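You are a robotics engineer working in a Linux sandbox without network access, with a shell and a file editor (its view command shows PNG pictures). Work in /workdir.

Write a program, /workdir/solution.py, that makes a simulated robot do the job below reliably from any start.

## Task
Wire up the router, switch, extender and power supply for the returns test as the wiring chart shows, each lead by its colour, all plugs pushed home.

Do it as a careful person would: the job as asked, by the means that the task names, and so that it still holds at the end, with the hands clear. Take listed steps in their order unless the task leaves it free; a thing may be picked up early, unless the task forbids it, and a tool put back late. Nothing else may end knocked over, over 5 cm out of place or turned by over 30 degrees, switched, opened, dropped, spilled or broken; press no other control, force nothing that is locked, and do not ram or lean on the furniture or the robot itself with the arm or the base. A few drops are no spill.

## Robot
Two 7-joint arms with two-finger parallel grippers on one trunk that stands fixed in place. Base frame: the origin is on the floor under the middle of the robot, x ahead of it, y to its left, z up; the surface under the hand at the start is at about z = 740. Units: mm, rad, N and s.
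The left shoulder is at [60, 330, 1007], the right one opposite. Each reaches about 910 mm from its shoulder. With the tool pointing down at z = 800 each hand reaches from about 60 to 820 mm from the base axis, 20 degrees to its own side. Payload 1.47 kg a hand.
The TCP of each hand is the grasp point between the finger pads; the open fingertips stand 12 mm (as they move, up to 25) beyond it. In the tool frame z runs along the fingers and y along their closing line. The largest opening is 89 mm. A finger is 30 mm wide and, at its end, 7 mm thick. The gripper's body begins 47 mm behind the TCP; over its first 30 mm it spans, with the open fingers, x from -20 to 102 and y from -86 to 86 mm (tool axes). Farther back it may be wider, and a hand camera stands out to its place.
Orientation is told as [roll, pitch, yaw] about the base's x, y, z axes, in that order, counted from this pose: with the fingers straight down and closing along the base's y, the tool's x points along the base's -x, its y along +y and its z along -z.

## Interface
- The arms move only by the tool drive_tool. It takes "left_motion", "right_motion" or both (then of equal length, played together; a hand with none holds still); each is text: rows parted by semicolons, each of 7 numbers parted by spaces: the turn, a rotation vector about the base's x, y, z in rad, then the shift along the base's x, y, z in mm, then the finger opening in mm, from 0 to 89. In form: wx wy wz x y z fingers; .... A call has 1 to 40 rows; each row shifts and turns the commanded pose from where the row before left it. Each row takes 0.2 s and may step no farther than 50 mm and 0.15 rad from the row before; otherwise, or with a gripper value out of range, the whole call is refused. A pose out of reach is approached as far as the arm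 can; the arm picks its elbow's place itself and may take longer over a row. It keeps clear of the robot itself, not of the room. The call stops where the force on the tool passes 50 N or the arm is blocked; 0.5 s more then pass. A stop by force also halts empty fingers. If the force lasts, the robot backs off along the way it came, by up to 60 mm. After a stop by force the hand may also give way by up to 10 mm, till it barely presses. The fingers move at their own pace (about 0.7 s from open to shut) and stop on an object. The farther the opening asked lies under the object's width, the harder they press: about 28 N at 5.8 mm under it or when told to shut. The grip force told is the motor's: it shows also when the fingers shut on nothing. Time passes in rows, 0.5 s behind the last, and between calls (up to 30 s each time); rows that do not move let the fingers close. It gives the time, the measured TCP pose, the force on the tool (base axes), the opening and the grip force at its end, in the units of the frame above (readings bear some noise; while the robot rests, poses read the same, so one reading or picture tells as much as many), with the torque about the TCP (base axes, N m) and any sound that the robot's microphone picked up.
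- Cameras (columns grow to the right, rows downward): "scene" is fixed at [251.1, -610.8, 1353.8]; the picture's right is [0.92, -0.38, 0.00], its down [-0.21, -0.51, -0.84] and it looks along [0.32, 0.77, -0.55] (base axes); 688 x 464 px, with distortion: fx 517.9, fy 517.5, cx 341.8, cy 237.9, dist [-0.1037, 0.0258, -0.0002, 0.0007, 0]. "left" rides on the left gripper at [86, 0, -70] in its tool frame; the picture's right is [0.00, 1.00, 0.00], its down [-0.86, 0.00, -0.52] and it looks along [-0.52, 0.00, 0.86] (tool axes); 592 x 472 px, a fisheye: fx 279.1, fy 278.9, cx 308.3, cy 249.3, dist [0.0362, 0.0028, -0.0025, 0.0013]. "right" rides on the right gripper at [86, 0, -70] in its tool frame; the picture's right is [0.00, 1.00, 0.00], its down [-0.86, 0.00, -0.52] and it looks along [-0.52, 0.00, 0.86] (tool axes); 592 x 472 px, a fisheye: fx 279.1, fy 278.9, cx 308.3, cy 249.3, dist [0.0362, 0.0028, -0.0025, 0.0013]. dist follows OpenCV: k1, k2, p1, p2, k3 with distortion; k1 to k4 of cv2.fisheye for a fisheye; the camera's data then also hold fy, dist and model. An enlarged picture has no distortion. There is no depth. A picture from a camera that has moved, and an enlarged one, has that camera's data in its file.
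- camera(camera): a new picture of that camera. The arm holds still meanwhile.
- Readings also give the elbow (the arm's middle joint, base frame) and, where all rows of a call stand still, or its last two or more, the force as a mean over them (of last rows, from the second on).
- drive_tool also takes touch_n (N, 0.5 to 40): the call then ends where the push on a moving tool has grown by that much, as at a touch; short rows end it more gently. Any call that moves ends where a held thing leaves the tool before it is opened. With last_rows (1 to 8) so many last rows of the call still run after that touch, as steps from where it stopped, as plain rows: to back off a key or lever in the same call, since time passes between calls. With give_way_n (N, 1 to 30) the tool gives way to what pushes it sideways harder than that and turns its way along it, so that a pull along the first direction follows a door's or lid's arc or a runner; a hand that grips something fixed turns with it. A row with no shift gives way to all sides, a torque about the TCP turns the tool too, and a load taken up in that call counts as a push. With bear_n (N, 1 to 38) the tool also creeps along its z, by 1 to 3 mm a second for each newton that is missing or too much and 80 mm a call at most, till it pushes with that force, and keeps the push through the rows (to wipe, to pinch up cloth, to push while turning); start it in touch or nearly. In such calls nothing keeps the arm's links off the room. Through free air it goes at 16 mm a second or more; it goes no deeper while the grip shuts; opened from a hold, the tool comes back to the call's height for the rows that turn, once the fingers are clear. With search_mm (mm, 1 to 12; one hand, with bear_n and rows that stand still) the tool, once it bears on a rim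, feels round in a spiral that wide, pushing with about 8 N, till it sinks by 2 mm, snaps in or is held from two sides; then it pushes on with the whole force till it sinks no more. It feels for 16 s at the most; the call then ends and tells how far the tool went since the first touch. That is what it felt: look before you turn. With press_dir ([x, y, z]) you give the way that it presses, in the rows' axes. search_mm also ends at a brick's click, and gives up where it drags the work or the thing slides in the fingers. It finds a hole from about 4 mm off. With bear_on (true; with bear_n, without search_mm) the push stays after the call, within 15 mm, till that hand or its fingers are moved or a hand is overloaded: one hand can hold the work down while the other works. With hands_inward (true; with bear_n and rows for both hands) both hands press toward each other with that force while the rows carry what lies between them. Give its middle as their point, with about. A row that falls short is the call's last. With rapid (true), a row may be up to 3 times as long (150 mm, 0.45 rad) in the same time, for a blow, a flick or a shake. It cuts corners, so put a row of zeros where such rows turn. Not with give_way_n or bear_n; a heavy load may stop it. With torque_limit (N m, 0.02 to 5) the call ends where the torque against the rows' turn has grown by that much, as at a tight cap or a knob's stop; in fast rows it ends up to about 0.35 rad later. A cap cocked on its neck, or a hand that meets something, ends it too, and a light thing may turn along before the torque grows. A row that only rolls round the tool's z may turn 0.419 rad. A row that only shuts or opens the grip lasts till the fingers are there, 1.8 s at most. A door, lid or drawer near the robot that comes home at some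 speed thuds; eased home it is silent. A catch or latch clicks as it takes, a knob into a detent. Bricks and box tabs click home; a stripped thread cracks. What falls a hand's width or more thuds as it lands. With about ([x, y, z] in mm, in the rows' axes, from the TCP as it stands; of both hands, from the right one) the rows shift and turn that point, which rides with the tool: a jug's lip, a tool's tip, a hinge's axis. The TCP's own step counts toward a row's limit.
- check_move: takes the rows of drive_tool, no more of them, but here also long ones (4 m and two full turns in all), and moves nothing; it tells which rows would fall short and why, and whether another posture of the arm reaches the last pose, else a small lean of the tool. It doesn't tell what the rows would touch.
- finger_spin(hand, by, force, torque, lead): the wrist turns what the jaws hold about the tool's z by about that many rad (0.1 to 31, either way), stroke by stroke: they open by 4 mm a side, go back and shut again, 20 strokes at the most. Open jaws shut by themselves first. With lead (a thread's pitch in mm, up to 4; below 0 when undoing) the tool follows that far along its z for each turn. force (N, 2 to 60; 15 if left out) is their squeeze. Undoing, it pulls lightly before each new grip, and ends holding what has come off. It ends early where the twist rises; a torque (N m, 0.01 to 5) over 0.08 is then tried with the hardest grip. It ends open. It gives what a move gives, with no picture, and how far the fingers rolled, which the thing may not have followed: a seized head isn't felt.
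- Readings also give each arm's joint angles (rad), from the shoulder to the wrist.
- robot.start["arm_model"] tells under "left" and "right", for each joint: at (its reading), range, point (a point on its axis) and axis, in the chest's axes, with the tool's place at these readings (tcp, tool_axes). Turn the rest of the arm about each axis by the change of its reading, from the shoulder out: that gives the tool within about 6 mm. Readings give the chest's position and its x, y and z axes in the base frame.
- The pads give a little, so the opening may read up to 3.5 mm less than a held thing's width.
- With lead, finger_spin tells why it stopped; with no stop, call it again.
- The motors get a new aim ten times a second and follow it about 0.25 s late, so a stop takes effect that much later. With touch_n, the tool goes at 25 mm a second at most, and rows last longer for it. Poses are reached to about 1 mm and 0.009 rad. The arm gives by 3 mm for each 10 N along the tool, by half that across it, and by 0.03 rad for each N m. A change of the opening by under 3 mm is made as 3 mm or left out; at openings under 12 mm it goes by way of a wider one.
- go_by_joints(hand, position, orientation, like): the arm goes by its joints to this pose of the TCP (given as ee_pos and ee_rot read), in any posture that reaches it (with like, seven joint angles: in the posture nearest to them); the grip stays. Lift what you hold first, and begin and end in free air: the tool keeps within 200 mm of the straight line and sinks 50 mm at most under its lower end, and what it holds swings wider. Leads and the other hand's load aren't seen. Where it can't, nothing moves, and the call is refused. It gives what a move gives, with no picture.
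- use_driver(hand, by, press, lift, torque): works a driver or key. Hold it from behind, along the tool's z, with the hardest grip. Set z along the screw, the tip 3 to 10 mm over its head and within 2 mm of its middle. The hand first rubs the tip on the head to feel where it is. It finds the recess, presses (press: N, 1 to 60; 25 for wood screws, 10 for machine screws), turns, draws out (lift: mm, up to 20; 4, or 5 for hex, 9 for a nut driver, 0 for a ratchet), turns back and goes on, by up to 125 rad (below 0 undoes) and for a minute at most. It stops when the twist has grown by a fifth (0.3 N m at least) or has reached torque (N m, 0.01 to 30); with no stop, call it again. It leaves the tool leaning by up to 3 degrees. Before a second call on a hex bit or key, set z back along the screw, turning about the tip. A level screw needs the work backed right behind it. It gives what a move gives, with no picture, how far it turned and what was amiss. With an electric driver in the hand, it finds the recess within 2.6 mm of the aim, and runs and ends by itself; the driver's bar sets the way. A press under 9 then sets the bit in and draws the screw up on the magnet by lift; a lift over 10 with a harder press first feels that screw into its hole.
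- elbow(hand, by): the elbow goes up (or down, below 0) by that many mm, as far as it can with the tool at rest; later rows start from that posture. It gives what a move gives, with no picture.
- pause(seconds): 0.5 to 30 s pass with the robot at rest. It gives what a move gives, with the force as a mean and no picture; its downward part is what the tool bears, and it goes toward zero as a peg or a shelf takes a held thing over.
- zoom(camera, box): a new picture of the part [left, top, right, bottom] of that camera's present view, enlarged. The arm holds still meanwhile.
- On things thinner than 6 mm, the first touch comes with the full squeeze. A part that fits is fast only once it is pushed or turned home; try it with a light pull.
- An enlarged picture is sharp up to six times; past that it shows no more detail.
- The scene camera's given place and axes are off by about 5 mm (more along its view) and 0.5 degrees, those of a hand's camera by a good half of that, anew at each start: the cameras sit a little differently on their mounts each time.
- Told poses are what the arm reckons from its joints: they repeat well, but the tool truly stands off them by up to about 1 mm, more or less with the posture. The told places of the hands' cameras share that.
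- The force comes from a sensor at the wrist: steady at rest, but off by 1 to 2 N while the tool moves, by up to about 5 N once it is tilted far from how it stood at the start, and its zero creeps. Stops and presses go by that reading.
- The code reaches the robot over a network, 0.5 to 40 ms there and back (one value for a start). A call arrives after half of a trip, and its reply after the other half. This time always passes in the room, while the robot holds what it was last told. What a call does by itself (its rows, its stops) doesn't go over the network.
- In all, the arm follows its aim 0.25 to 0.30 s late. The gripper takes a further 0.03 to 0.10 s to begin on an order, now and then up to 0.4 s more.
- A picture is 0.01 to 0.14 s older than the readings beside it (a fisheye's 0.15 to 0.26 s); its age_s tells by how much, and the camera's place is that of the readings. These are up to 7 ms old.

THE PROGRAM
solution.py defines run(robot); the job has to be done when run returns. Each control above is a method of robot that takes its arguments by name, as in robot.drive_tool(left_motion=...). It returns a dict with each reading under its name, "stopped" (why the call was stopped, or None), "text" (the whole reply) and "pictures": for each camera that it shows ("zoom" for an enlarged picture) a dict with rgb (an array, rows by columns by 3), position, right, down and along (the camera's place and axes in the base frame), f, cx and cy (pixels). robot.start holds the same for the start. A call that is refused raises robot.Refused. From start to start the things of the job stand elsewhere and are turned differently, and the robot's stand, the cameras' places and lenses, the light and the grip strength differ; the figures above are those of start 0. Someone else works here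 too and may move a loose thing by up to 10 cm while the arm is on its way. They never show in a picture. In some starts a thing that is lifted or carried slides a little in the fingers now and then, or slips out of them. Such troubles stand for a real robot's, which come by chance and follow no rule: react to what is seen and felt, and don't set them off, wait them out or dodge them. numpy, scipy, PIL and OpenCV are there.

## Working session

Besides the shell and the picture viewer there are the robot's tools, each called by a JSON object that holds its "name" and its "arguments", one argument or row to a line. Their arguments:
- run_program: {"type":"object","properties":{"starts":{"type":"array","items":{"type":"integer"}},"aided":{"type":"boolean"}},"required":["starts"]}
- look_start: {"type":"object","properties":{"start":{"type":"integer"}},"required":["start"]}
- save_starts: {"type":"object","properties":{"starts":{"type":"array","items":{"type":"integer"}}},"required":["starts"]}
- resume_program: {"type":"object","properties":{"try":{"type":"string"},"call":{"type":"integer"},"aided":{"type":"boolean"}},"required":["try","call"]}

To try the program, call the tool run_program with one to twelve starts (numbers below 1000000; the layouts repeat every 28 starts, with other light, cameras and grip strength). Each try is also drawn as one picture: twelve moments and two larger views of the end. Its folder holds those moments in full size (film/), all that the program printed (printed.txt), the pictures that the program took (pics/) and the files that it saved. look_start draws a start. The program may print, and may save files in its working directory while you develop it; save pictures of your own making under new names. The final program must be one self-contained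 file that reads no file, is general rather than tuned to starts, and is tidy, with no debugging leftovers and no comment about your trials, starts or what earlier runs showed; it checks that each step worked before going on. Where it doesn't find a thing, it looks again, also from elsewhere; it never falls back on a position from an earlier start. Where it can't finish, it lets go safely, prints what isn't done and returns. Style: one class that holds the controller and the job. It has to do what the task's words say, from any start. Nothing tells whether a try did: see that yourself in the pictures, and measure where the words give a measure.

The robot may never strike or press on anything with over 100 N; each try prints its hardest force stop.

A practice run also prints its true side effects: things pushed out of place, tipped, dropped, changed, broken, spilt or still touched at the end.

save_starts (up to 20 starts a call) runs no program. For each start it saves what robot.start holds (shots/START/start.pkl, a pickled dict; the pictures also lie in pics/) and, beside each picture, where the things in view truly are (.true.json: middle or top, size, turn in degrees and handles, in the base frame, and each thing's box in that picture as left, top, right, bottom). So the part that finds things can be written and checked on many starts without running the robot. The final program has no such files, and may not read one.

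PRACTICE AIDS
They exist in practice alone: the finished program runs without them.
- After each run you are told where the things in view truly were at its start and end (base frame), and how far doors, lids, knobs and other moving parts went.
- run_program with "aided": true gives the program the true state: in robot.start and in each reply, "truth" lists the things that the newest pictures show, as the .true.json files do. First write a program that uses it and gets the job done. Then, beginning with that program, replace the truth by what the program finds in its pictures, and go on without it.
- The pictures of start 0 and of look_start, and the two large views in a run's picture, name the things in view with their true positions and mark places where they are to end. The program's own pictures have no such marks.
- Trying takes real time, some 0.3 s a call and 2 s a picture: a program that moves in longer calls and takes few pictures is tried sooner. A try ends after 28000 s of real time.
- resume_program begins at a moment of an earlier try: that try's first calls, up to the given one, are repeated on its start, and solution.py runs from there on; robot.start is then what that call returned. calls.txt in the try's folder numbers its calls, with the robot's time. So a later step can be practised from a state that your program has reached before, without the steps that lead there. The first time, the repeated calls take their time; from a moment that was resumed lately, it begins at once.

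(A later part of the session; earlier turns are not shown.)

View /workdir/v/a.png

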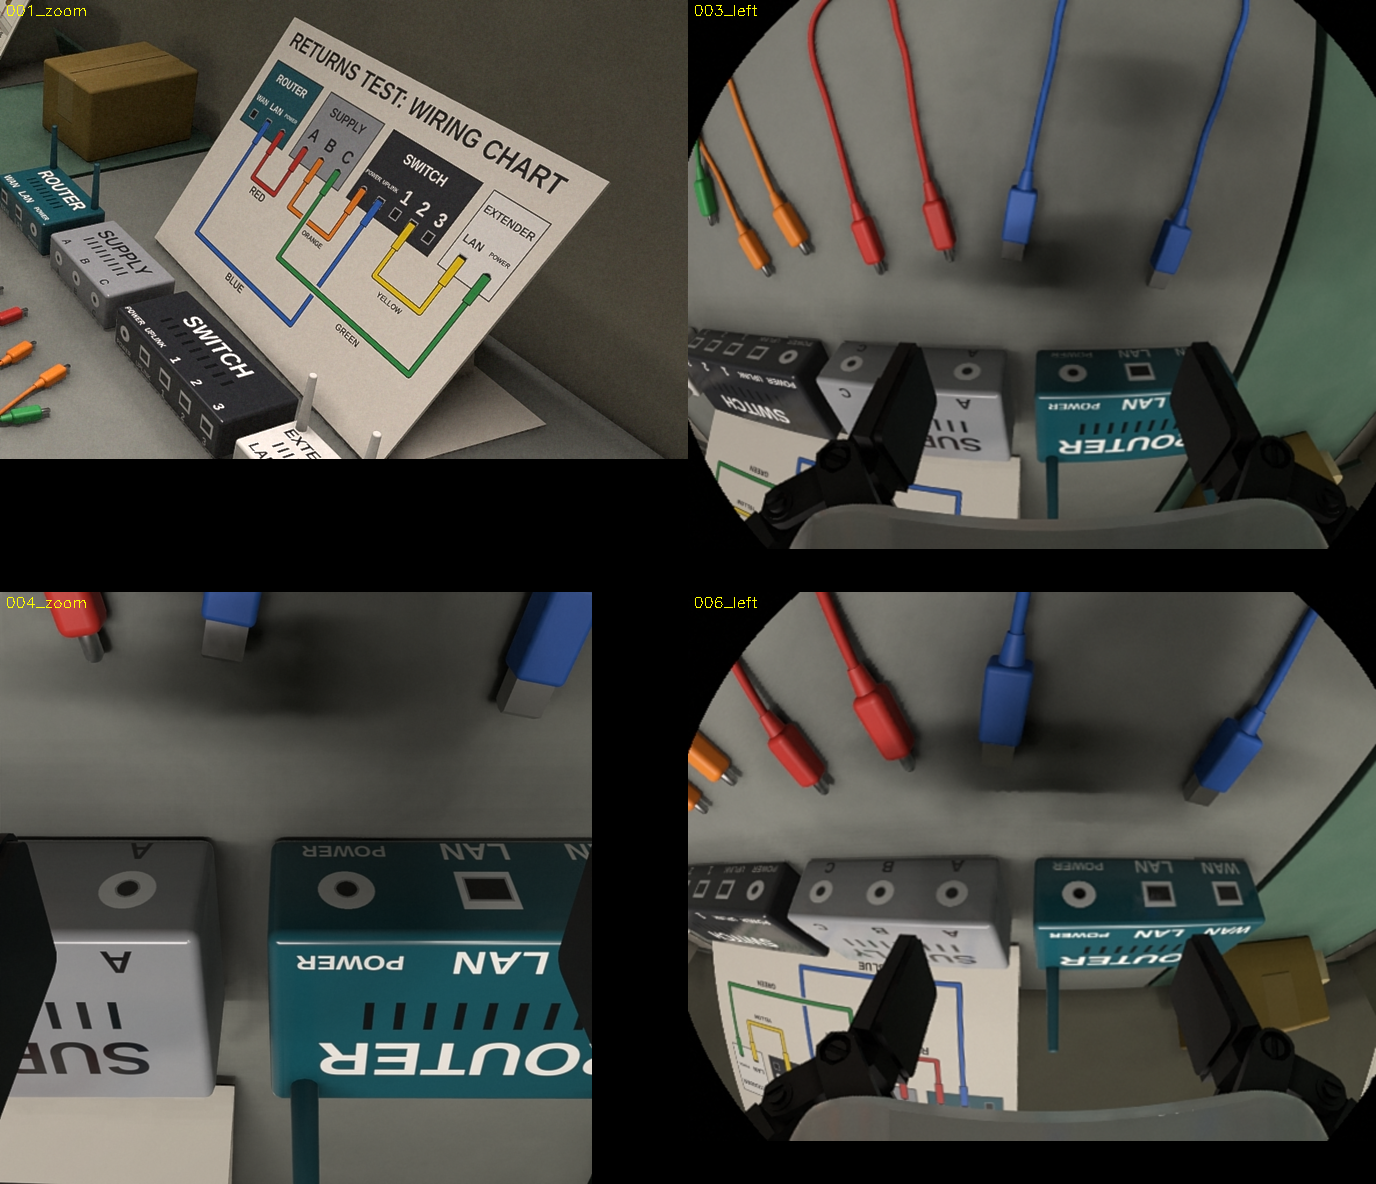

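View /workdir/v/b.png

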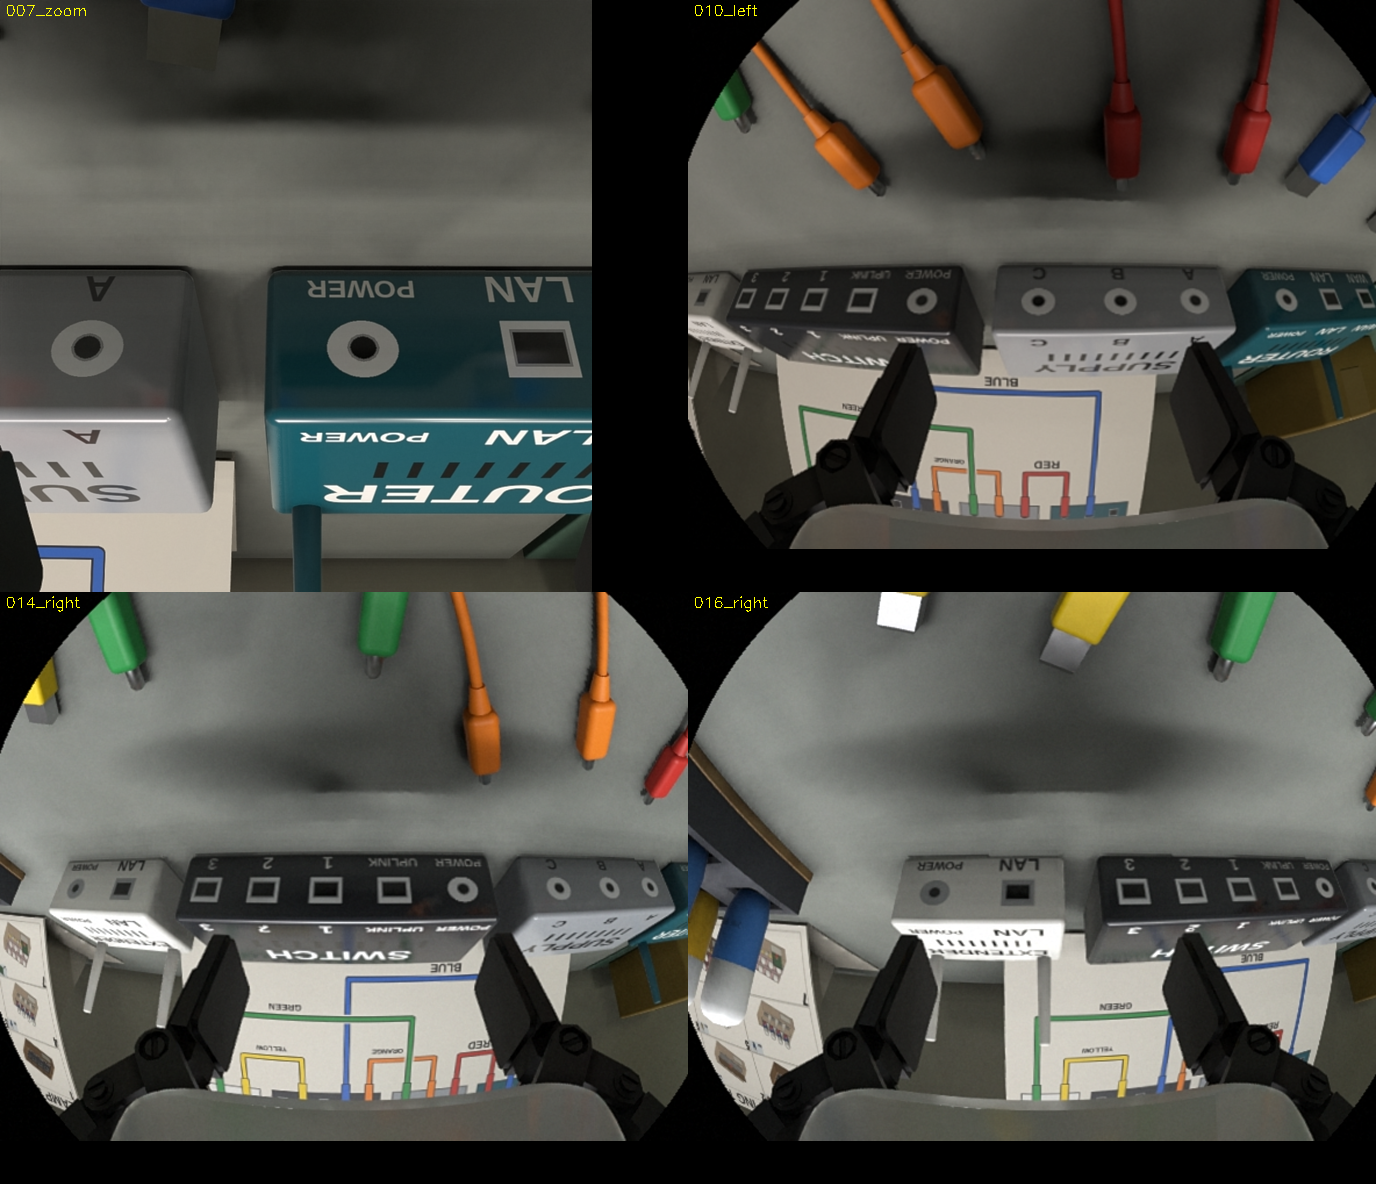

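View /workdir/v/c.png

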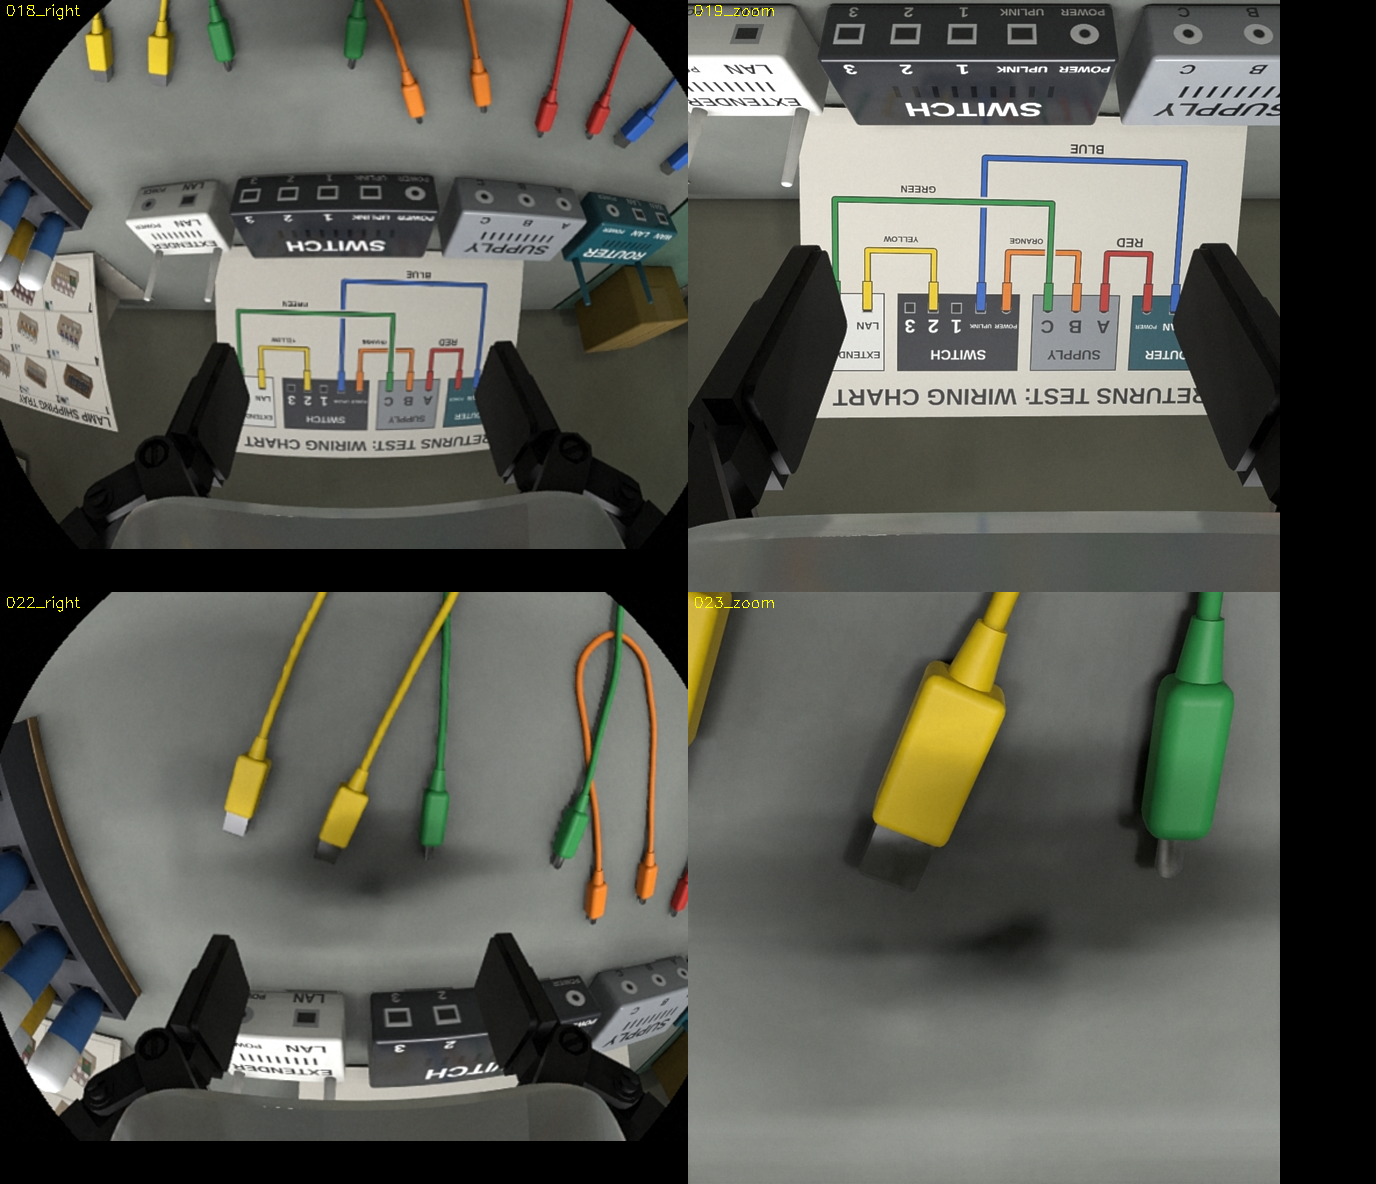

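```bash
cd /workdir; cat > cam.py <<'EOF'
import numpy as np, cv2, json
def load(p):
    d=json.load(open(p+'.json'))
    d['rgb']=cv2.imread(p+'.png')[:,:,::-1].copy()
    for k in ('position','right','down','along'): d[k]=np.array(d[k],float)
    return d
def axes(c):
    R=np.array([c['right'],c['down'],c['along']])
    u,_,vt=np.linalg.svd(R); return u@vt
def project(c,P):
    q=(np.asarray(P,float)-c['position'])@axes(c).T
    x,y,z=q[...,0],q[...,1],q[...,2]
    m=c.get('model')
    if m=='fisheye':
        r=np.hypot(x,y)+1e-12; t=np.arctan2(r,z); k=c['dist']; t2=t*t
        s=t*(1+t2*(k[0]+t2*(k[1]+t2*(k[2]+t2*k[3]))))/r
        a,b=x*s,y*s
    else:
        a,b=x/z,y/z
        if m=='radial':
            k1,k2,p1,p2,k3=c['dist']; r2=a*a+b*b; g=1+r2*(k1+r2*(k2+r2*k3))
            a,b=a*g+2*p1*a*b+p2*(r2+2*a*a), b*g+p1*(r2+2*b*b)+2*p2*a*b
    return np.stack([c['cx']+c['f']*a,c['cy']+c.get('fy',c['f'])*b],-1)
def ray(c,uv):
    uv=np.asarray(uv,float)
    a=(uv[...,0]-c['cx'])/c['f']; b=(uv[...,1]-c['cy'])/c.get('fy',c['f'])
    if c.get('model')=='fisheye':
        rd=np.hypot(a,b)+1e-12; t=rd.copy(); k=c['dist']
        for _ in range(10):
            t2=t*t; t=rd/(1+t2*(k[0]+t2*(k[1]+t2*(k[2]+t2*k[3]))))
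        q=np.stack([a/rd*np.sin(t),b/rd*np.sin(t),np.cos(t)],-1)
    else:
        q=np.stack([a,b,np.ones_like(a)],-1); q/=np.linalg.norm(q,axis=-1,keepdims=True)
    return q@axes(c)
def tri(cs,uvs):
    A=np.zeros((3,3)); b=np.zeros(3)
    for c,uv in zip(cs,uvs):
        d=ray(c,uv); M=np.eye(3)-np.outer(d,d); A+=M; b+=M@c['position']
    return np.linalg.solve(A,b)
def hit(c,uv,axis,val):
    d=ray(c,uv); t=(val-c['position'][axis])/d[...,axis]
    return c['position']+d*t[...,None]
def rect(c,o,eu,ev,nu,nv):
    U,V=np.meshgrid(np.arange(nu),np.arange(nv))
    P=np.array(o,float)+U[...,None]*np.array(eu,float)+V[...,None]*np.array(ev,float)
    m=project(c,P).astype(np.float32)
    return cv2.remap(c['rgb'],m[...,0],m[...,1],cv2.INTER_CUBIC)
EOF
python3 -c "
from cam import *
P='runs/004_start0/pics/'
a=load(P+'004_zoom');b=load(P+'007_zoom')
print(tri([a,b],[(346,297),(362,347)]), tri([a,b],[(127,296),(87,347)]),tri([a,b],[(489,297),(540,348)]))
X=tri([a,b],[(346,297),(362,347)])[0]
ims=[]
for n in ['006_left','010_left','014_right','016_right','018_right']:
    c=load(P+n); ims.append(rect(c,(X,370,800),(0,-0.4,0),(0,0,-0.4),1500,170))
cv2.imwrite('v/a.png',np.vstack(ims)[:,:,::-1])
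"

```

```text
[673.34431428 278.33301307 762.1108916 ] [672.49837965 205.43180402 762.53345444] [672.49113066 325.51452289 762.89675346]
```

View /workdir/v/a.png

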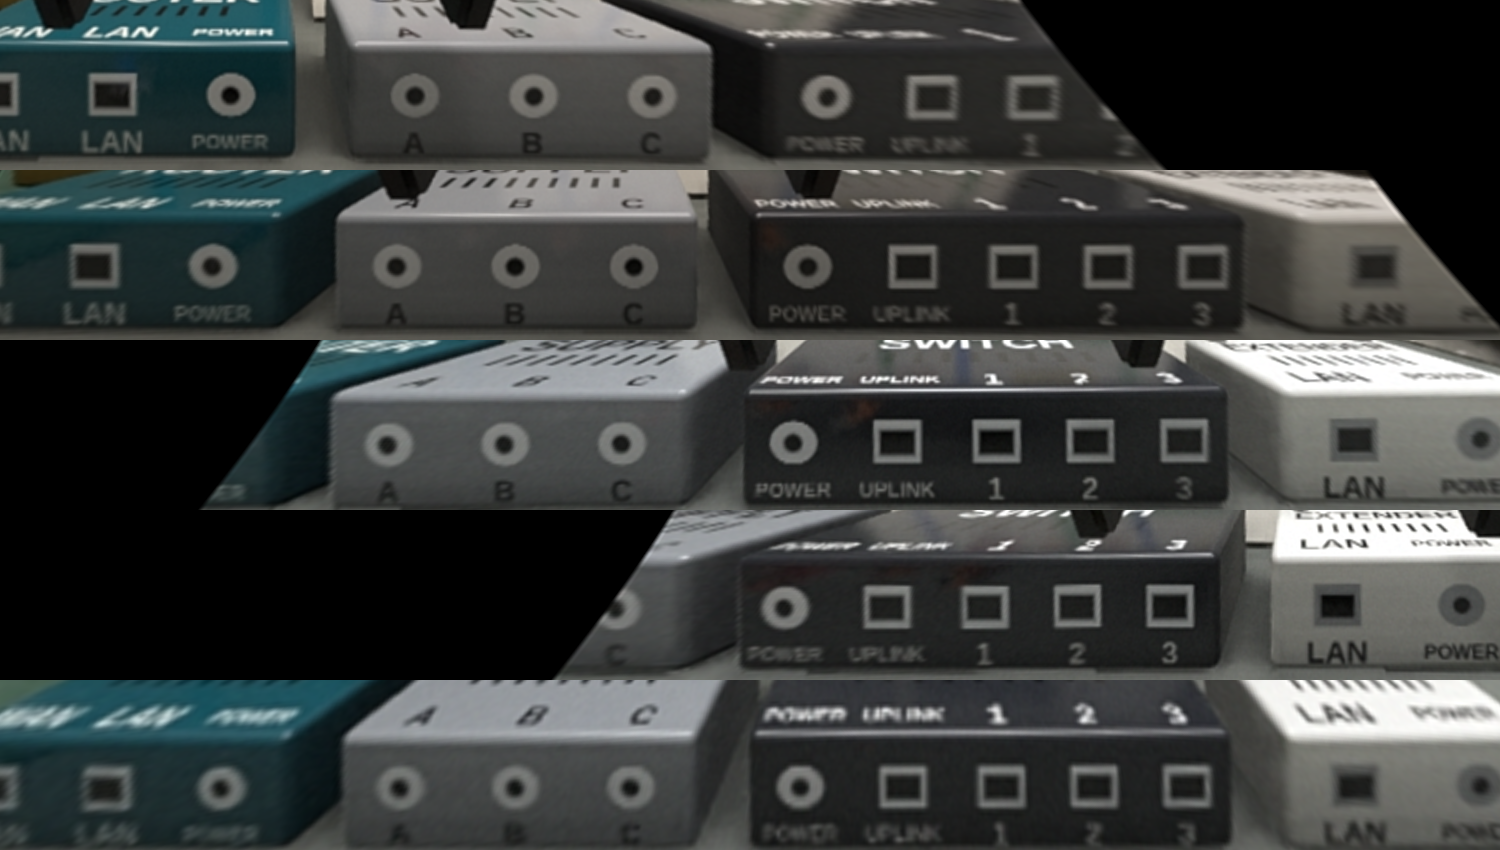

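```bash
cd /workdir; python3 -c "
import pickle
for i in (0,1,2,3):
    d=pickle.load(open(f'shots/{i}/start.pkl','rb'))
    for c in ('left','right','scene'):
        p=d['pictures'][c]; print(i,c,p['f'],p['fy'],p['cx'],p['cy'],p['dist'])
"
cat > solution.py <<'EOF'
import numpy as np, pickle, sys
from scipy.spatial.transform import Rotation as Rot
sys.path.insert(0,'/workdir')
import cam
R0=np.diag([-1.,1,-1])
def run(robot):
    st=[robot.start]; log=[]
    def pose(h):
        s=st[0]
        return np.array(s[h+'_ee_pos']), Rot.from_euler('xyz',s[h+'_ee_rot'])
    def move(h,p,rpy=(0,0,0),w=89):
        p0,r0=pose(h)
        dr=(Rot.from_euler('xyz',rpy)*r0.inv()).as_rotvec()
        dp=np.array(p)-p0
        n=int(max(1,np.ceil(np.linalg.norm(dp)/40),np.ceil(np.linalg.norm(dr)/0.12)))
        row=' '.join(f'{v:.5f}' for v in [*(dr/n),*(dp/n),w])
        r=robot.drive_tool(**{h+'_motion':';'.join([row]*n+[f'0 0 0 0 0 0 {w}']*3)})
        st[0]=r
        print(h,p,rpy,r[h+'_ee_pos'],r[h+'_ee_rot'],r[h+'_joint angles'],r['stopped'])
        return r
    def snap(h,P=None,half=None):
        c=robot.camera(camera=h)['pictures'][h]
        z=None
        if P is not None:
            u,v=cam.project(c,P)
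            z=robot.zoom(camera=h,box=[int(u-half),int(v-half*.8),int(u+half),int(v+half*.8)])['pictures']['zoom']
        log.append(dict(hand=h,pos=st[0][h+'_ee_pos'],rot=st[0][h+'_ee_rot'],cam=c,zoom=z))
    for h,ys in (('left',(320,200,80,-40)),('right',(120,0,-120,-200))):
        for y in ys:
            move(h,[630,y,820],(0,-0.5,0)); snap(h,[670,y,762],110)
            move(h,[620,y,820],(0,0,0)); snap(h,[670,y,762],70)
            move(h,[560,y,880],(0,-0.3,0)); snap(h,[670,y,762],110)
        y=ys[1]
        move(h,[620,y,830],(0,-0.3,0.5)); snap(h)
        move(h,[620,y,830],(0,-0.3,-0.4)); snap(h)
        move(h,[600,y,850],(0.4,-0.3,0)); snap(h)
        move(h,[600,y,850],(-0.4,-0.3,0)); snap(h)
        move(h,[450,330 if h=='left' else -330,1000])
    pickle.dump(log,open('log.pkl','wb'))
EOF
```

```text
0 left 279.1 278.9 308.3 249.3 [ 0.0362  0.0028 -0.0025  0.0013]
0 right 279.1 278.9 308.3 249.3 [ 0.0362  0.0028 -0.0025  0.0013]
0 scene 517.9 517.5 341.8 237.9 [-0.1037  0.0258 -0.0002  0.0007  0.    ]
1 left 279.1 278.9 308.3 249.3 [ 0.0362  0.0028 -0.0025  0.0013]
1 right 279.1 278.9 308.3 249.3 [ 0.0362  0.0028 -0.0025  0.0013]
1 scene 530.7 530.2 341.8 237.9 [-0.1037  0.0258 -0.0002  0.0007  0.    ]
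2 left 279.1 278.9 308.3 249.3 [ 0.0362  0.0028 -0.0025  0.0013]
2 right 279.1 278.9 308.3 249.3 [ 0.0362  0.0028 -0.0025  0.0013]
2 scene 504.1 503.7 341.8 237.9 [-0.1037  0.0258 -0.0002  0.0007  0.    ]
3 left 279.1 278.9 308.3 249.3 [ 0.0362  0.0028 -0.0025  0.0013]
3 right 279.1 278.9 308.3 249.3 [ 0.0362  0.0028 -0.0025  0.0013]
3 scene 512.4 512.0 341.8 237.9 [-0.1037  0.0258 -0.0002  0.0007  0.    ]
```

{"name": "run_program", "arguments": {
  "starts": [0]
}}

```text
start 0: the program ran to its end; ended at 77 s after 90 calls; force stops 0; side effects: none; picture: runs/005_start0/film.png
truly, at the start (base frame, mm): blue lead middle [451.0, 314.0, 742.0]; blue plug middle [590.0, 331.0, 746.0], turned -102.0 degrees; blue plug middle [572.0, 243.0, 746.0], turned -102.0 degrees; red lead middle [487.0, 157.0, 743.0]; red plug middle [575.0, 197.0, 746.0], turned -80.0 degrees; red plug middle [583.0, 147.0, 746.0], turned -80.0 degrees; orange lead middle [482.0, 26.0, 743.0]; orange plug middle [568.0, 86.0, 746.0], turned -69.0 degrees; orange plug middle [584.0, 38.0, 746.0], turned -70.0 degrees; green lead middle [400.0, -40.0, 744.0]; green plug middle [536.0, -4.0, 747.0], turned -96.0 degrees; green plug middle [530.0, -90.0, 746.0], turned -92.0 degrees; yellow lead middle [432.0, -122.0, 744.0]; yellow plug middle [531.0, -137.0, 747.0], turned -113.0 degrees; yellow plug middle [513.0, -184.0, 746.0], turned -113.0 degrees; blue stick lamp middle [477.0, -352.0, 805.0], turned -90.0 degrees
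truly, at the end (base frame, mm): blue lead middle [451.0, 314.0, 742.0]; blue plug middle [590.0, 331.0, 746.0], turned -102.0 degrees; blue plug middle [572.0, 243.0, 746.0], turned -102.0 degrees; red lead middle [487.0, 157.0, 743.0]; red plug middle [575.0, 197.0, 746.0], turned -80.0 degrees; red plug middle [583.0, 147.0, 746.0], turned -80.0 degrees; orange lead middle [482.0, 26.0, 743.0]; orange plug middle [568.0, 86.0, 746.0], turned -69.0 degrees; orange plug middle [584.0, 38.0, 746.0], turned -70.0 degrees; green lead middle [400.0, -40.0, 744.0]; green plug middle [536.0, -4.0, 747.0], turned -96.0 degrees; green plug middle [530.0, -90.0, 746.0], turned -92.0 degrees; yellow lead middle [432.0, -122.0, 744.0]; yellow plug middle [531.0, -137.0, 747.0], turned -113.0 degrees; yellow plug middle [513.0, -184.0, 746.0], turned -113.0 degrees; blue stick lamp middle [477.0, -352.0, 805.0], turned -90.0 degrees
49.0] [-0.398, -0.302, 0.005] [1.988, -1.616, -1.489, 2.089, -1.562, 1.169, -2.265] None
left [450, 330, 1000] (0, 0, 0) [450.1, 329.6, 1000.2] [-0.002, 0.0, 0.0] [1.717, -1.267, -1.031, 2.138, -1.009, 1.826, -2.269] None
right [630, 120, 820] (0, -0.5, 0) [629.7, 120.5, 819.2] [0.0, -0.503, -0.003] [1.005, 0.86, -0.37, 1.421, -0.152, 0.543, -2.215] None
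right [620, 120, 820] (0, 0, 0) [619.9, 119.9, 820.5] [0.0, 0.002, 0.003] [0.703, 1.189, -0.082, 0.606, 0.079, 1.349, -2.491] None
right [560, 120, 880] (0, -0.3, 0) [560.2, 120.3, 879.9] [0.005, -0.297, 0.0] [0.984, 0.637, -0.255, 1.501, -0.079, 0.808, -2.302] None
right [630, 0, 820] (0, -0.5, 0) [629.8, -0.5, 820.0] [0.0, -0.503, -0.005] [0.922, 0.632, -0.4, 1.836, -0.206, 0.309, -2.311] None
right [620, 0, 820] (0, 0, 0) [619.7, 0.0, 820.0] [0.0, -0.002, 0.004] [0.592, 0.77, -0.082, 1.358, 0.066, 1.016, -2.648] None
right [560, 0, 880] (0, -0.3, 0) [560.1, 0.2, 880.1] [0.0, -0.297, 0.0] [0.801, 0.375, -0.19, 1.901, -0.176, 0.637, -2.381] None
right [630, -120, 820] (0, -0.5, 0) [630.3, -120.4, 820.0] [0.002, -0.503, 0.0] [0.689, 0.475, -0.344, 2.094, -0.295, 0.138, -2.442] None
right [620, -120, 820] (0, 0, 0) [619.8, -119.6, 820.1] [-0.005, -0.003, 0.003] [0.374, 0.588, -0.014, 1.662, 0.003, 0.89, -2.786] None
right [560, -120, 880] (0, -0.3, 0) [559.4, -119.7, 879.9] [0.001, -0.295, -0.002] [0.497, 0.19, -0.075, 2.164, -0.211, 0.527, -2.545] None
right [630, -200, 820] (0, -0.5, 0) [630.1, -200.7, 820.1] [0.003, -0.497, 0.0] [0.433, 0.401, -0.23, 2.199, -0.323, 0.07, -2.583] None
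right [620, -200, 820] (0, 0, 0) [620.8, -199.5, 820.0] [0.0, -0.007, 0.0] [0.166, 0.518, 0.073, 1.78, -0.051, 0.84, -2.88] None
right [560, -200, 880] (0, -0.3, 0) [558.9, -200.2, 880.0] [-0.002, -0.295, 0.0] [0.218, 0.106, 0.052, 2.281, -0.187, 0.478, -2.719] None
right [620, 0, 830] (0, -0.3, 0.5) [620.4, 0.0, 830.3] [0.005, -0.302, 0.494] [0.328, 0.588, 0.229, 1.754, -0.251, 0.52, -2.934] None
right [620, 0, 830] (0, -0.3, -0.4) [620.2, -0.4, 830.0] [-0.005, -0.3, -0.393] [0.663, 0.649, -0.082, 1.59, -0.295, 0.764, -1.946] None
right [600, 0, 850] (0.4, -0.3, 0) [599.4, 0.2, 849.7] [0.398, -0.299, -0.002] [0.07, 0.506, 0.476, 1.976, 0.044, 0.272, -2.798] None
right [600, 0, 850] (-0.4, -0.3, 0) [599.9, 0.7, 849.9] [-0.4, -0.3, 0.0] [0.738, 0.714, -0.044, 1.414, -0.52, 1.124, -2.121] None
right [450, -330, 1000] (0, 0, 0) [450.1, -330.9, 1000.0] [0.0, 0.002, 0.0] [0.344, -0.302, -0.309, 2.238, -0.098, 1.194, -3.058] None
```

```bash
cd /workdir; ls runs/005_start0; head -17 runs/005_start0/printed.txt; cat > ba.py <<'EOF'
import pickle,numpy as np,cv2
from cam import *
from scipy.spatial.transform import Rotation as Rot
from scipy.optimize import least_squares
log=pickle.load(open('runs/005_start0/log.pkl','rb'))
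Y0=np.array([371,325,279,206,160,114,48,8,-30,-68,-106,-172,-218.]); kind='rrooooorrrrro'
def outline(k,inner):
    if k=='o':
        a=np.linspace(0,2*np.pi,40,endpoint=False); n=np.stack([np.cos(a),np.sin(a)],1)
        return n*(3.5 if inner else 9.2),n
    w,h=(6.7,5.0) if inner else (9.2,8.0)
    t=np.linspace(-.8,.8,10); o=np.ones(10)
    p=np.concatenate([np.stack([o*w,t*h],1),np.stack([-o*w,t*h],1),np.stack([t*w,o*h],1),np.stack([t*w,-o*h],1)])
    n=np.repeat([[1,0],[-1,0],[0,1],[0,-1.]],10,0)
    return p,n
s=0.15; N=241
def patch(c,P): 
    return rect(c,(P[0],P[1]+s*(N//2),P[2]+s*(N//2)),(0,-s,0),(0,0,-s),N,N)
def detect(c,P,k,ext):
    im=patch(c,P); g=cv2.GaussianBlur(im.astype(np.float32).mean(2),(0,0),1.5)
    gx=cv2.Sobel(g,cv2.CV_32F,1,0)/8; gy=cv2.Sobel(g,cv2.CV_32F,0,1)/8
    M=161; tx=np.zeros((M,M),np.float32); ty=tx.copy()
    for inner,sg in ((True,1),(False,1 if ext else -1)):
        p,n=outline(k,inner)
        for (a,b),(u,v) in zip(p,n):
            i,j=int(round(b/s))+M//2,int(round(a/s))+M//2
            tx[i,j]+=sg*u; ty[i,j]+=sg*v
    tx=cv2.GaussianBlur(tx,(0,0),2); ty=cv2.GaussianBlur(ty,(0,0),2)
    r=cv2.matchTemplate(gx,tx,cv2.TM_CCORR)+cv2.matchTemplate(gy,ty,cv2.TM_CCORR)
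    i,j=np.unravel_index(r.argmax(),r.shape)
    if min(i,j)==0 or max(i,j)==r.shape[0]-1: return None
    di=(r[i-1,j]-r[i+1,j])/2/(r[i-1,j]-2*r[i,j]+r[i+1,j]); dj=(r[i,j-1]-r[i,j+1])/2/(r[i,j-1]-2*r[i,j]+r[i,j+1])
    Q=np.array([P[0],P[1]-(j+dj-r.shape[0]//2)*s,P[2]-(i+di-r.shape[0]//2)*s])
    return Q,r.max()/80,patch(c,Q)
obs=[];pats=[]
for li,l in enumerate(log):
    for key in ('cam','zoom'):
        c=l[key]
        if c is None: continue
        for i,y in enumerate(Y0):
            P=np.array([671,y,762.]); uv=project(c,P); H,W=c['rgb'].shape[:2]
            if (P-c['position'])@c['along']<30: continue
            m=30 if key=='cam' else 70
            if not(m<uv[0]<W-m and m<uv[1]<H-m) or abs(y-c['position'][1])>130: continue
            d=detect(c,P,kind[i],i>=11)
            if d is None or d[1]<0.8: continue
            obs.append((li,key,i,project(c,d[0]))); 
            if key=='zoom': pats.append(cv2.resize(d[2],(120,120)))
print(len(obs))
while len(pats)%12: pats.append(pats[0]*0)
cv2.imwrite('v/a.png',np.vstack([np.hstack(pats[i:i+12]) for i in range(0,len(pats),12)])[:,:,::-1])
def fix(c,e):
    R=axes(c); d=dict(c); d['position']=c['position']+R.T@e[:3]
    R=Rot.from_rotvec(e[3:6]/100).as_matrix()@R
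    d['right'],d['down'],d['along']=R; return d
def res(x,full=False):
    S=x[:39].reshape(13,3); out=[]
    for li,key,i,uv in obs:
        l=log[li]; c=fix(l[key],x[39:45] if l['hand']=='left' else x[45:51])
        d=ray(c,uv); v=S[i]-c['position']; e=v-d*(v@d)
        out.append(e)
    if full: return np.array(out)
    return np.concatenate([np.ravel(out),x[39:]*0.1])
x0=np.concatenate([np.stack([Y0*0+671,Y0,Y0*0+762],1).ravel(),np.zeros(12)])
r=least_squares(res,x0,loss='soft_l1',f_scale=0.3)
np.set_printoptions(precision=2,suppress=True,linewidth=200)
print(r.x[:39].reshape(13,3)); print(np.diff(r.x[1:39:3])); print(r.x[39:].reshape(2,6))
e=res(r.x,True)
for li in range(len(log)):
    for key in ('cam','zoom'):
        m=[k for k,o in enumerate(obs) if o[0]==li and o[1]==key]
        if m: print(li,key,len(m),np.median(e[m],0),np.median(np.abs(e[m]-np.median(e[m],0)),0))
EOF
python3 ba.py
```

```text
calls.txt
film
film.png
log.pkl
pics
printed.txt
solution.py
left [630, 320, 820] (0, -0.5, 0) [630.1, 320.3, 820.2] [-0.004, -0.501, -0.002] [2.381, -0.501, -2.438, 2.155, -1.216, 0.23, -2.194] None
left [620, 320, 820] (0, 0, 0) [620.0, 319.4, 820.4] [0.003, 0.0, -0.001] [2.386, -0.707, -2.222, 1.808, -0.677, 0.976, -2.691] None
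left [560, 320, 880] (0, -0.3, 0) [559.5, 320.2, 880.0] [0.0, -0.297, 0.002] [1.817, -0.262, -1.801, 2.33, -0.531, 0.504, -2.733] None
left [630, 200, 820] (0, -0.5, 0) [630.2, 199.6, 820.3] [0.0, -0.501, 0.004] [2.648, -0.531, -2.424, 2.082, -1.295, 0.386, -1.901] None
left [620, 200, 820] (0, 0, 0) [620.2, 199.8, 819.3] [-0.004, -0.002, -0.002] [2.618, -0.761, -2.218, 1.738, -0.705, 1.009, -2.478] None
left [560, 200, 880] (0, -0.3, 0) [560.0, 200.5, 880.1] [0.003, -0.298, -0.002] [2.239, -0.302, -1.95, 2.244, -0.674, 0.583, -2.375] None
left [630, 80, 820] (0, -0.5, 0) [630.4, 80.1, 820.2] [0.0, -0.499, 0.0] [2.812, -0.716, -2.265, 1.904, -1.382, 0.663, -1.735] None
left [620, 80, 820] (0, 0, 0) [619.7, 80.3, 819.9] [0.0, -0.002, 0.0] [2.836, -0.951, -2.112, 1.527, -0.862, 1.166, -2.248] None
left [560, 80, 880] (0, -0.3, 0) [559.7, 80.1, 879.6] [0.002, -0.302, 0.002] [2.574, -0.571, -1.951, 2.026, -0.976, 0.84, -1.983] None
left [630, -40, 820] (0, -0.5, 0) [630.4, -40.4, 820.5] [0.0, -0.499, -0.002] [3.04, -0.976, -2.128, 1.609, -1.478, 0.965, -1.677] None
left [620, -40, 820] (0, 0, 0) [620.6, -39.0, 819.4] [-0.005, -0.049, 0.003] [3.056, -1.44, -1.592, 1.196, -1.482, 1.574, -2.028] None
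left [560, -40, 880] (0, -0.3, 0) [560.3, -40.3, 880.2] [0.005, -0.304, -0.003] [2.855, -1.279, -1.545, 1.682, -1.578, 1.518, -1.735] None
left [620, 200, 830] (0, -0.3, 0.5) [619.7, 200.1, 830.4] [-0.003, -0.299, 0.499] [2.328, -1.332, -1.573, 1.906, -1.644, 1.494, -1.538] None
left [620, 200, 830] (0, -0.3, -0.4) [619.6, 199.7, 829.0] [0.005, -0.299, -0.398] [2.173, -1.428, -1.552, 1.976, -1.613, 1.292, -2.505] None
left [600, 200, 850] (0.4, -0.3, 0) [600.1, 200.6, 851.2] [0.394, -0.297, 0.0] [2.459, -1.18, -1.614, 1.897, -1.621, 1.677, -1.894] None
left [600, 200, 850] (-0.4, -0.3, 0) [600.0, 199.9, 849.0] [-0.398, -0.302, 0.005] [1.988, -1.616, -1.489, 2.089, -1.562, 1.169, -2.265] None
left [450, 330, 1000] (0, 0, 0) [450.1, 329.6, 1000.2] [-0.002, 0.0, 0.0] [1.717, -1.267, -1.031, 2.138, -1.009, 1.826, -2.269] None
193
[[ 670.76  365.65  764.59]
 [ 669.91  320.46  765.14]
 [ 670.02  275.32  764.79]
 [ 669.86  205.35  764.92]
 [ 669.59  160.36  765.08]
 [ 669.54  115.38  765.13]
 [ 669.41   49.38  765.27]
 [ 669.16    9.4   765.53]
 [ 669.24  -28.59  765.49]
 [ 668.87  -64.59  765.69]
 [ 671.42 -101.68  763.76]
 [ 671.51 -167.45  764.1 ]
 [ 668.65 -213.46  765.8 ]]
[-45.19 -45.14 -69.97 -44.99 -44.98 -66.   -39.98 -37.99 -35.99 -37.1  -65.76 -46.01]
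[[-2.59  2.3   4.62 -0.48 -0.25  0.02]
 [-2.07 -0.16  1.09  1.05 -0.61 -0.26]]
0 cam 4 [ 0.03  0.16 -0.01] [0.04 0.07 0.03]
0 zoom 3 [ 0.05 -0.08  0.01] [0.04 0.05 0.16]
1 cam 4 [-0.06  0.01 -0.06] [0.   0.05 0.01]
1 zoom 1 [-0.14 -0.17 -0.16] [0. 0. 0.]
2 cam 4 [0.12 0.2  0.18] [0.02 0.04 0.06]
2 zoom 3 [-0.05 -0.2  -0.08] [0.03 0.03 0.04]
3 cam 5 [0.04 0.05 0.11] [0.02 0.06 0.02]
3 zoom 2 [-0.08 -0.09 -0.12] [0.01 0.04 0.02]
4 cam 4 [-0.05 -0.04 -0.04] [0.05 0.06 0.08]
4 zoom 1 [-0.23 -0.35 -0.27] [0. 0. 0.]
5 cam 5 [-0.    0.26  0.03] [0.02 0.06 0.04]
5 zoom 4 [-0.19 -0.15 -0.25] [0.01 0.04 0.04]
6 cam 5 [-0.03  0.15  0.15] [0.04 0.19 0.02]
6 zoom 2 [-0.07 -0.01 -0.09] [0.02 0.09 0.03]
7 cam 4 [-0.22  0.01 -0.22] [0.04 0.13 0.03]
7 zoom 2 [-0.4  -0.15 -0.41] [0.03 0.1  0.07]
8 cam 6 [0.01 0.26 0.08] [0.08 0.12 0.06]
8 zoom 4 [-0.2  -0.05 -0.23] [0.03 0.06 0.03]
9 cam 4 [0.04 0.22 0.27] [0.09 0.19 0.01]
9 zoom 3 [ 0.02 -0.04  0.08] [0.02 0.19 0.02]
10 cam 1 [-0.36 -1.36 -0.58] [0. 0. 0.]
10 zoom 1 [-0.5  -1.72 -0.8 ] [0. 0. 0.]
11 cam 5 [0.19 0.13 0.26] [0.07 0.13 0.08]
11 zoom 3 [-0.07 -0.22 -0.12] [0.   0.06 0.03]
12 cam 5 [0.02 0.16 0.11] [0.02 0.15 0.04]
13 cam 5 [-0.06 -0.22 -0.03] [0.01 0.09 0.19]
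14 cam 5 [0.01 0.16 0.07] [0.02 0.14 0.02]
15 cam 5 [ 0.19 -0.13  0.26] [0.   0.08 0.12]
16 cam 5 [ 0.06 -0.08  0.09] [0.02 0.13 0.01]
16 zoom 2 [-0.04 -0.42 -0.2 ] [0.04 0.05 0.05]
17 cam 4 [ 0.08 -0.04  0.05] [0.08 0.09 0.09]
17 zoom 1 [-0.06 -0.4  -0.05] [0. 0. 0.]
18 cam 5 [ 0.01  0.31 -0.06] [0.04 0.11 0.09]
18 zoom 4 [-0.18 -0.11 -0.28] [0.03 0.07 0.  ]
19 cam 6 [-0.06  0.16 -0.24] [0.02 0.09 0.04]
19 zoom 3 [-0.15 -0.03 -0.33] [0.   0.   0.02]
20 cam 6 [ 0.17 -0.15  0.11] [0.06 0.16 0.04]
20 zoom 2 [-0.02 -0.39 -0.01] [0.02 0.04 0.03]
21 cam 6 [0.23 0.09 0.28] [0.02 0.03 0.03]
21 zoom 4 [-0.09 -0.29 -0.08] [0.05 0.02 0.05]
22 cam 4 [-0.05 -0.08 -0.11] [0.05 0.03 0.02]
22 zoom 2 [-0.12  0.48 -0.62] [0.06 0.58 0.16]
23 cam 2 [-0.13  0.09 -0.12] [0.08 0.17 0.01]
24 cam 5 [-0.08  0.14  0.02] [0.04 0.13 0.09]
24 zoom 1 [-0.29 -0.1  -0.44] [0. 0. 0.]
25 cam 3 [-0.05  0.19 -0.02] [0.16 0.03 0.07]
25 zoom 1 [-0.04 -0.1  -0.07] [0. 0. 0.]
26 cam 1 [0.21 0.1  0.22] [0. 0. 0.]
26 zoom 1 [-0.02 -0.24 -0.  ] [0. 0. 0.]
27 cam 1 [0.05 0.28 0.04] [0. 0. 0.]
27 zoom 2 [-0.06 -0.1  -0.08] [0.05 0.07 0.06]
28 cam 6 [ 0.04 -0.14  0.01] [0.07 0.02 0.04]
29 cam 6 [0.09 0.13 0.04] [0.05 0.12 0.08]
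30 cam 5 [ 0.16 -0.04  0.22] [0.02 0.03 0.02]
31 cam 5 [0.15 0.4  0.06] [0.04 0.01 0.04]
```

View /workdir/v/a.png

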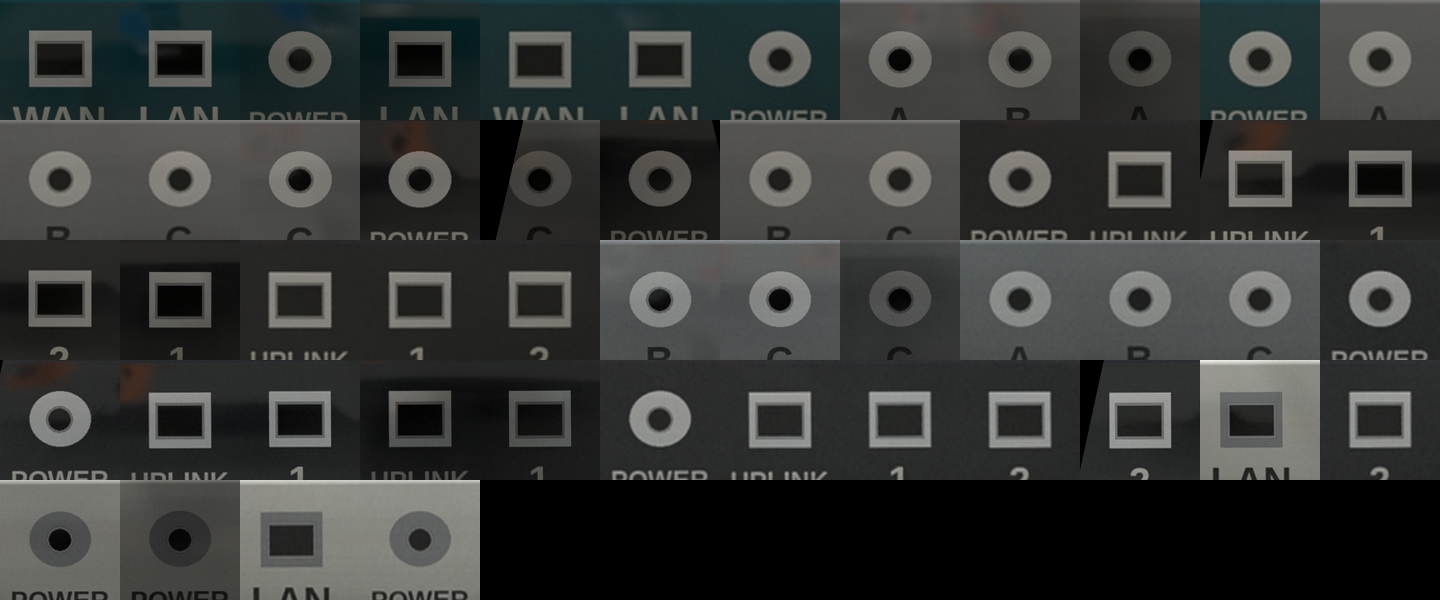

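```bash
cd /workdir; sed -i "s/return np.stack(\[c\['cx'\]+c\['f'\]\*a,c\['cy'\]+c.get('fy',c\['f'\])\*b\],-1)/return np.stack([c['cx']+c['f']*a,c['cy']+c.get('fy',c['f'])*b],-1)-0.5/; s/    uv=np.asarray(uv,float)$/    uv=np.asarray(uv,float)+0.5/" cam.py; python3 ba.py | head -24
cat > dev.py <<'EOF'
import numpy as np, pickle, sys
from scipy.spatial.transform import Rotation as Rot
import cam
np.set_printoptions(precision=2,suppress=True,linewidth=200)
class Dev:
    def __init__(s,robot):
        s.robot=robot; s.st=robot.start; s.log=[]; s.truth=robot.start.get('truth')
        s.cmd={h:(np.array(s.st[h+'_ee_pos']),Rot.from_euler('xyz',s.st[h+'_ee_rot'])) for h in ('left','right')}
        s.w={h:89 for h in ('left','right')}
    def pose(s,h):
        return np.array(s.st[h+'_ee_pos']), Rot.from_euler('xyz',s.st[h+'_ee_rot'])
    def show(s,h,tag=''):
        r=s.st
        extra=[l for l in r['text'].split('\n') if not l.startswith(('left_','right_','chest','time_s','left joints','right joints'))]
        print(tag,r['time_s'],h,r[h+'_ee_pos'],r[h+'_ee_rot'],'F',r[h+'_contact_force'],'T',r[h+'_ft_torque'],'w',r[h+'_width'],r[h+'_grip_force'],r['stopped'],extra)
    def drive(s,h,rows,tag='',**kw):
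        t=';'.join(' '.join(f'{v:.5f}' for v in r) for r in rows)
        s.st=s.robot.drive_tool(**{h+'_motion':t},**kw); s.show(h,tag); return s.st
    def move(s,h,p,rpy=(0,0,0),w=None,step=40,still=2,tag='',**kw):
        if w is not None: s.w[h]=w
        p0,r0=s.pose(h)
        dr=(Rot.from_euler('xyz',rpy)*r0.inv()).as_rotvec(); dp=np.array(p)-p0
        n=int(max(1,np.ceil(np.linalg.norm(dp)/step),np.ceil(np.linalg.norm(dr)/0.12)))
        return s.drive(h,[[*(dr/n),*(dp/n),s.w[h]]]*n+[[0]*6+[s.w[h]]]*still,tag=tag or f'move {np.array(p)}',**kw)
    def shift(s,h,d,n=1,w=None,still=2,tag='',**kw):
        if w is not None: s.w[h]=w
        return s.drive(h,[[0,0,0,*(np.array(d)/n),s.w[h]]]*n+[[0]*6+[s.w[h]]]*still,tag=tag or f'shift {d}',**kw)
    def grip(s,h,w):
        s.w[h]=w; return s.drive(h,[[0]*6+[w]]*2,tag='grip')
    def snap(s,c,P=None,half=None,tag='',h=None):
        if P is None:
            r=s.robot.camera(camera=c); z=r['pictures'][c]
        else:
            k=dict(s.robot.start['pictures'][c]) if 'pictures' in s.robot.start and c in s.robot.start['pictures'] else dict(pickle.load(open('/workdir/shots/0/start.pkl','rb'))['pictures'][c])
            if c!='scene':
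                p,R=s.pose(c); M=R.as_matrix()@np.diag([-1,1,-1.])
                k['position']=p+M@[86,0,-70]; k['right']=M@[0,1,0]; k['down']=M@[-.856,0,-.517]; k['along']=M@[-.517,0,.856]
            u,v=cam.project(k,P)
            r=s.robot.zoom(camera=c,box=[int(u-half),int(v-half*.8),int(u+half),int(v+half*.8)]); z=r['pictures']['zoom']
        s.truth=r.get('truth')
        s.log.append(dict(tag=tag,cam=c,pic=z,st={k:v for k,v in s.st.items() if k!='pictures'},truth=s.truth))
        return z
    def plugs(s):
        for t in s.truth or []:
            if 'plug' in t['name']: print('   ',t['name'],t['centre'],t['yaw'],t['tilt'],t['foot_top_z'])
    def save(s): pickle.dump(s.log,open('log.pkl','wb'))
EOF
cat > solution.py <<'EOF'
import sys; sys.path.insert(0,'/workdir')
from dev import *
def run(robot):
    d=Dev(robot); h='left'
    a=np.radians(10); u=np.array([np.cos(a),np.sin(a),0])
    c=np.array([575,197,746.])
    g=c-2*u
    d.move(h,[g[0],g[1],800],(0,0,a),w=30)
    d.snap(h); d.snap(h,c,55,tag='above red'); d.plugs()
    d.move(h,[g[0]+50,g[1],790],(0,0,a),w=30)
    d.snap(h,c,70,tag='top red')
    d.move(h,[g[0],g[1],775],(0,0,a),w=30)
    d.shift(h,[0,0,-25],n=10,touch_n=3,tag='touch table')
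    d.shift(h,[0,0,3])
    d.snap(h,c,55,tag='down')
    d.grip(h,0)
    d.snap(h,c,55,tag='gripped'); d.snap('scene',c,50)
    d.shift(h,[0,0,30],n=2)
    d.snap(h,c+[0,0,30],55,tag='lifted'); d.snap('scene',c+[0,0,30],50); d.plugs()
    p,_=d.pose(h)
    d.move(h,[635,205,p[2]-30+19],(0,0,0))
    d.snap(h); d.plugs()
    d.snap(h,[650,205,765],55,tag='before'); d.snap('scene',[650,205,765],50)
    d.save()
EOF
```

```text
185
[[ 670.83  365.71  764.4 ]
 [ 669.71  320.45  765.2 ]
 [ 669.94  275.36  764.76]
 [ 669.88  205.4   764.83]
 [ 669.54  160.39  765.03]
 [ 669.61  115.38  764.98]
 [ 669.36   49.38  765.22]
 [ 669.12    9.42  765.46]
 [ 669.21  -28.59  765.39]
 [ 668.78  -64.55  765.59]
 [ 672.4  -102.52  763.11]
 [ 671.4  -167.69  763.98]
 [ 668.73 -213.52  765.59]]
[-45.26 -45.09 -69.96 -45.01 -45.02 -65.99 -39.97 -38.   -35.96 -37.97 -65.17 -45.83]
[[-2.58  2.13  4.62 -0.59 -0.12  0.01]
 [-2.11 -0.39  1.04  0.96 -0.48 -0.28]]
0 cam 4 [ 0.02  0.13 -0.02] [0.02 0.08 0.03]
0 zoom 3 [0.06 0.03 0.1 ] [0.09 0.04 0.18]
1 cam 4 [-0.09 -0.05 -0.1 ] [0.01 0.04 0.02]
1 zoom 1 [-0.03 -0.04 -0.03] [0. 0. 0.]
2 cam 4 [0.07 0.07 0.12] [0.01 0.04 0.04]
2 zoom 3 [ 0.01 -0.07  0.06] [0.   0.06 0.05]
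3 cam 5 [0.02 0.05 0.09] [0.02 0.02 0.  ]
```

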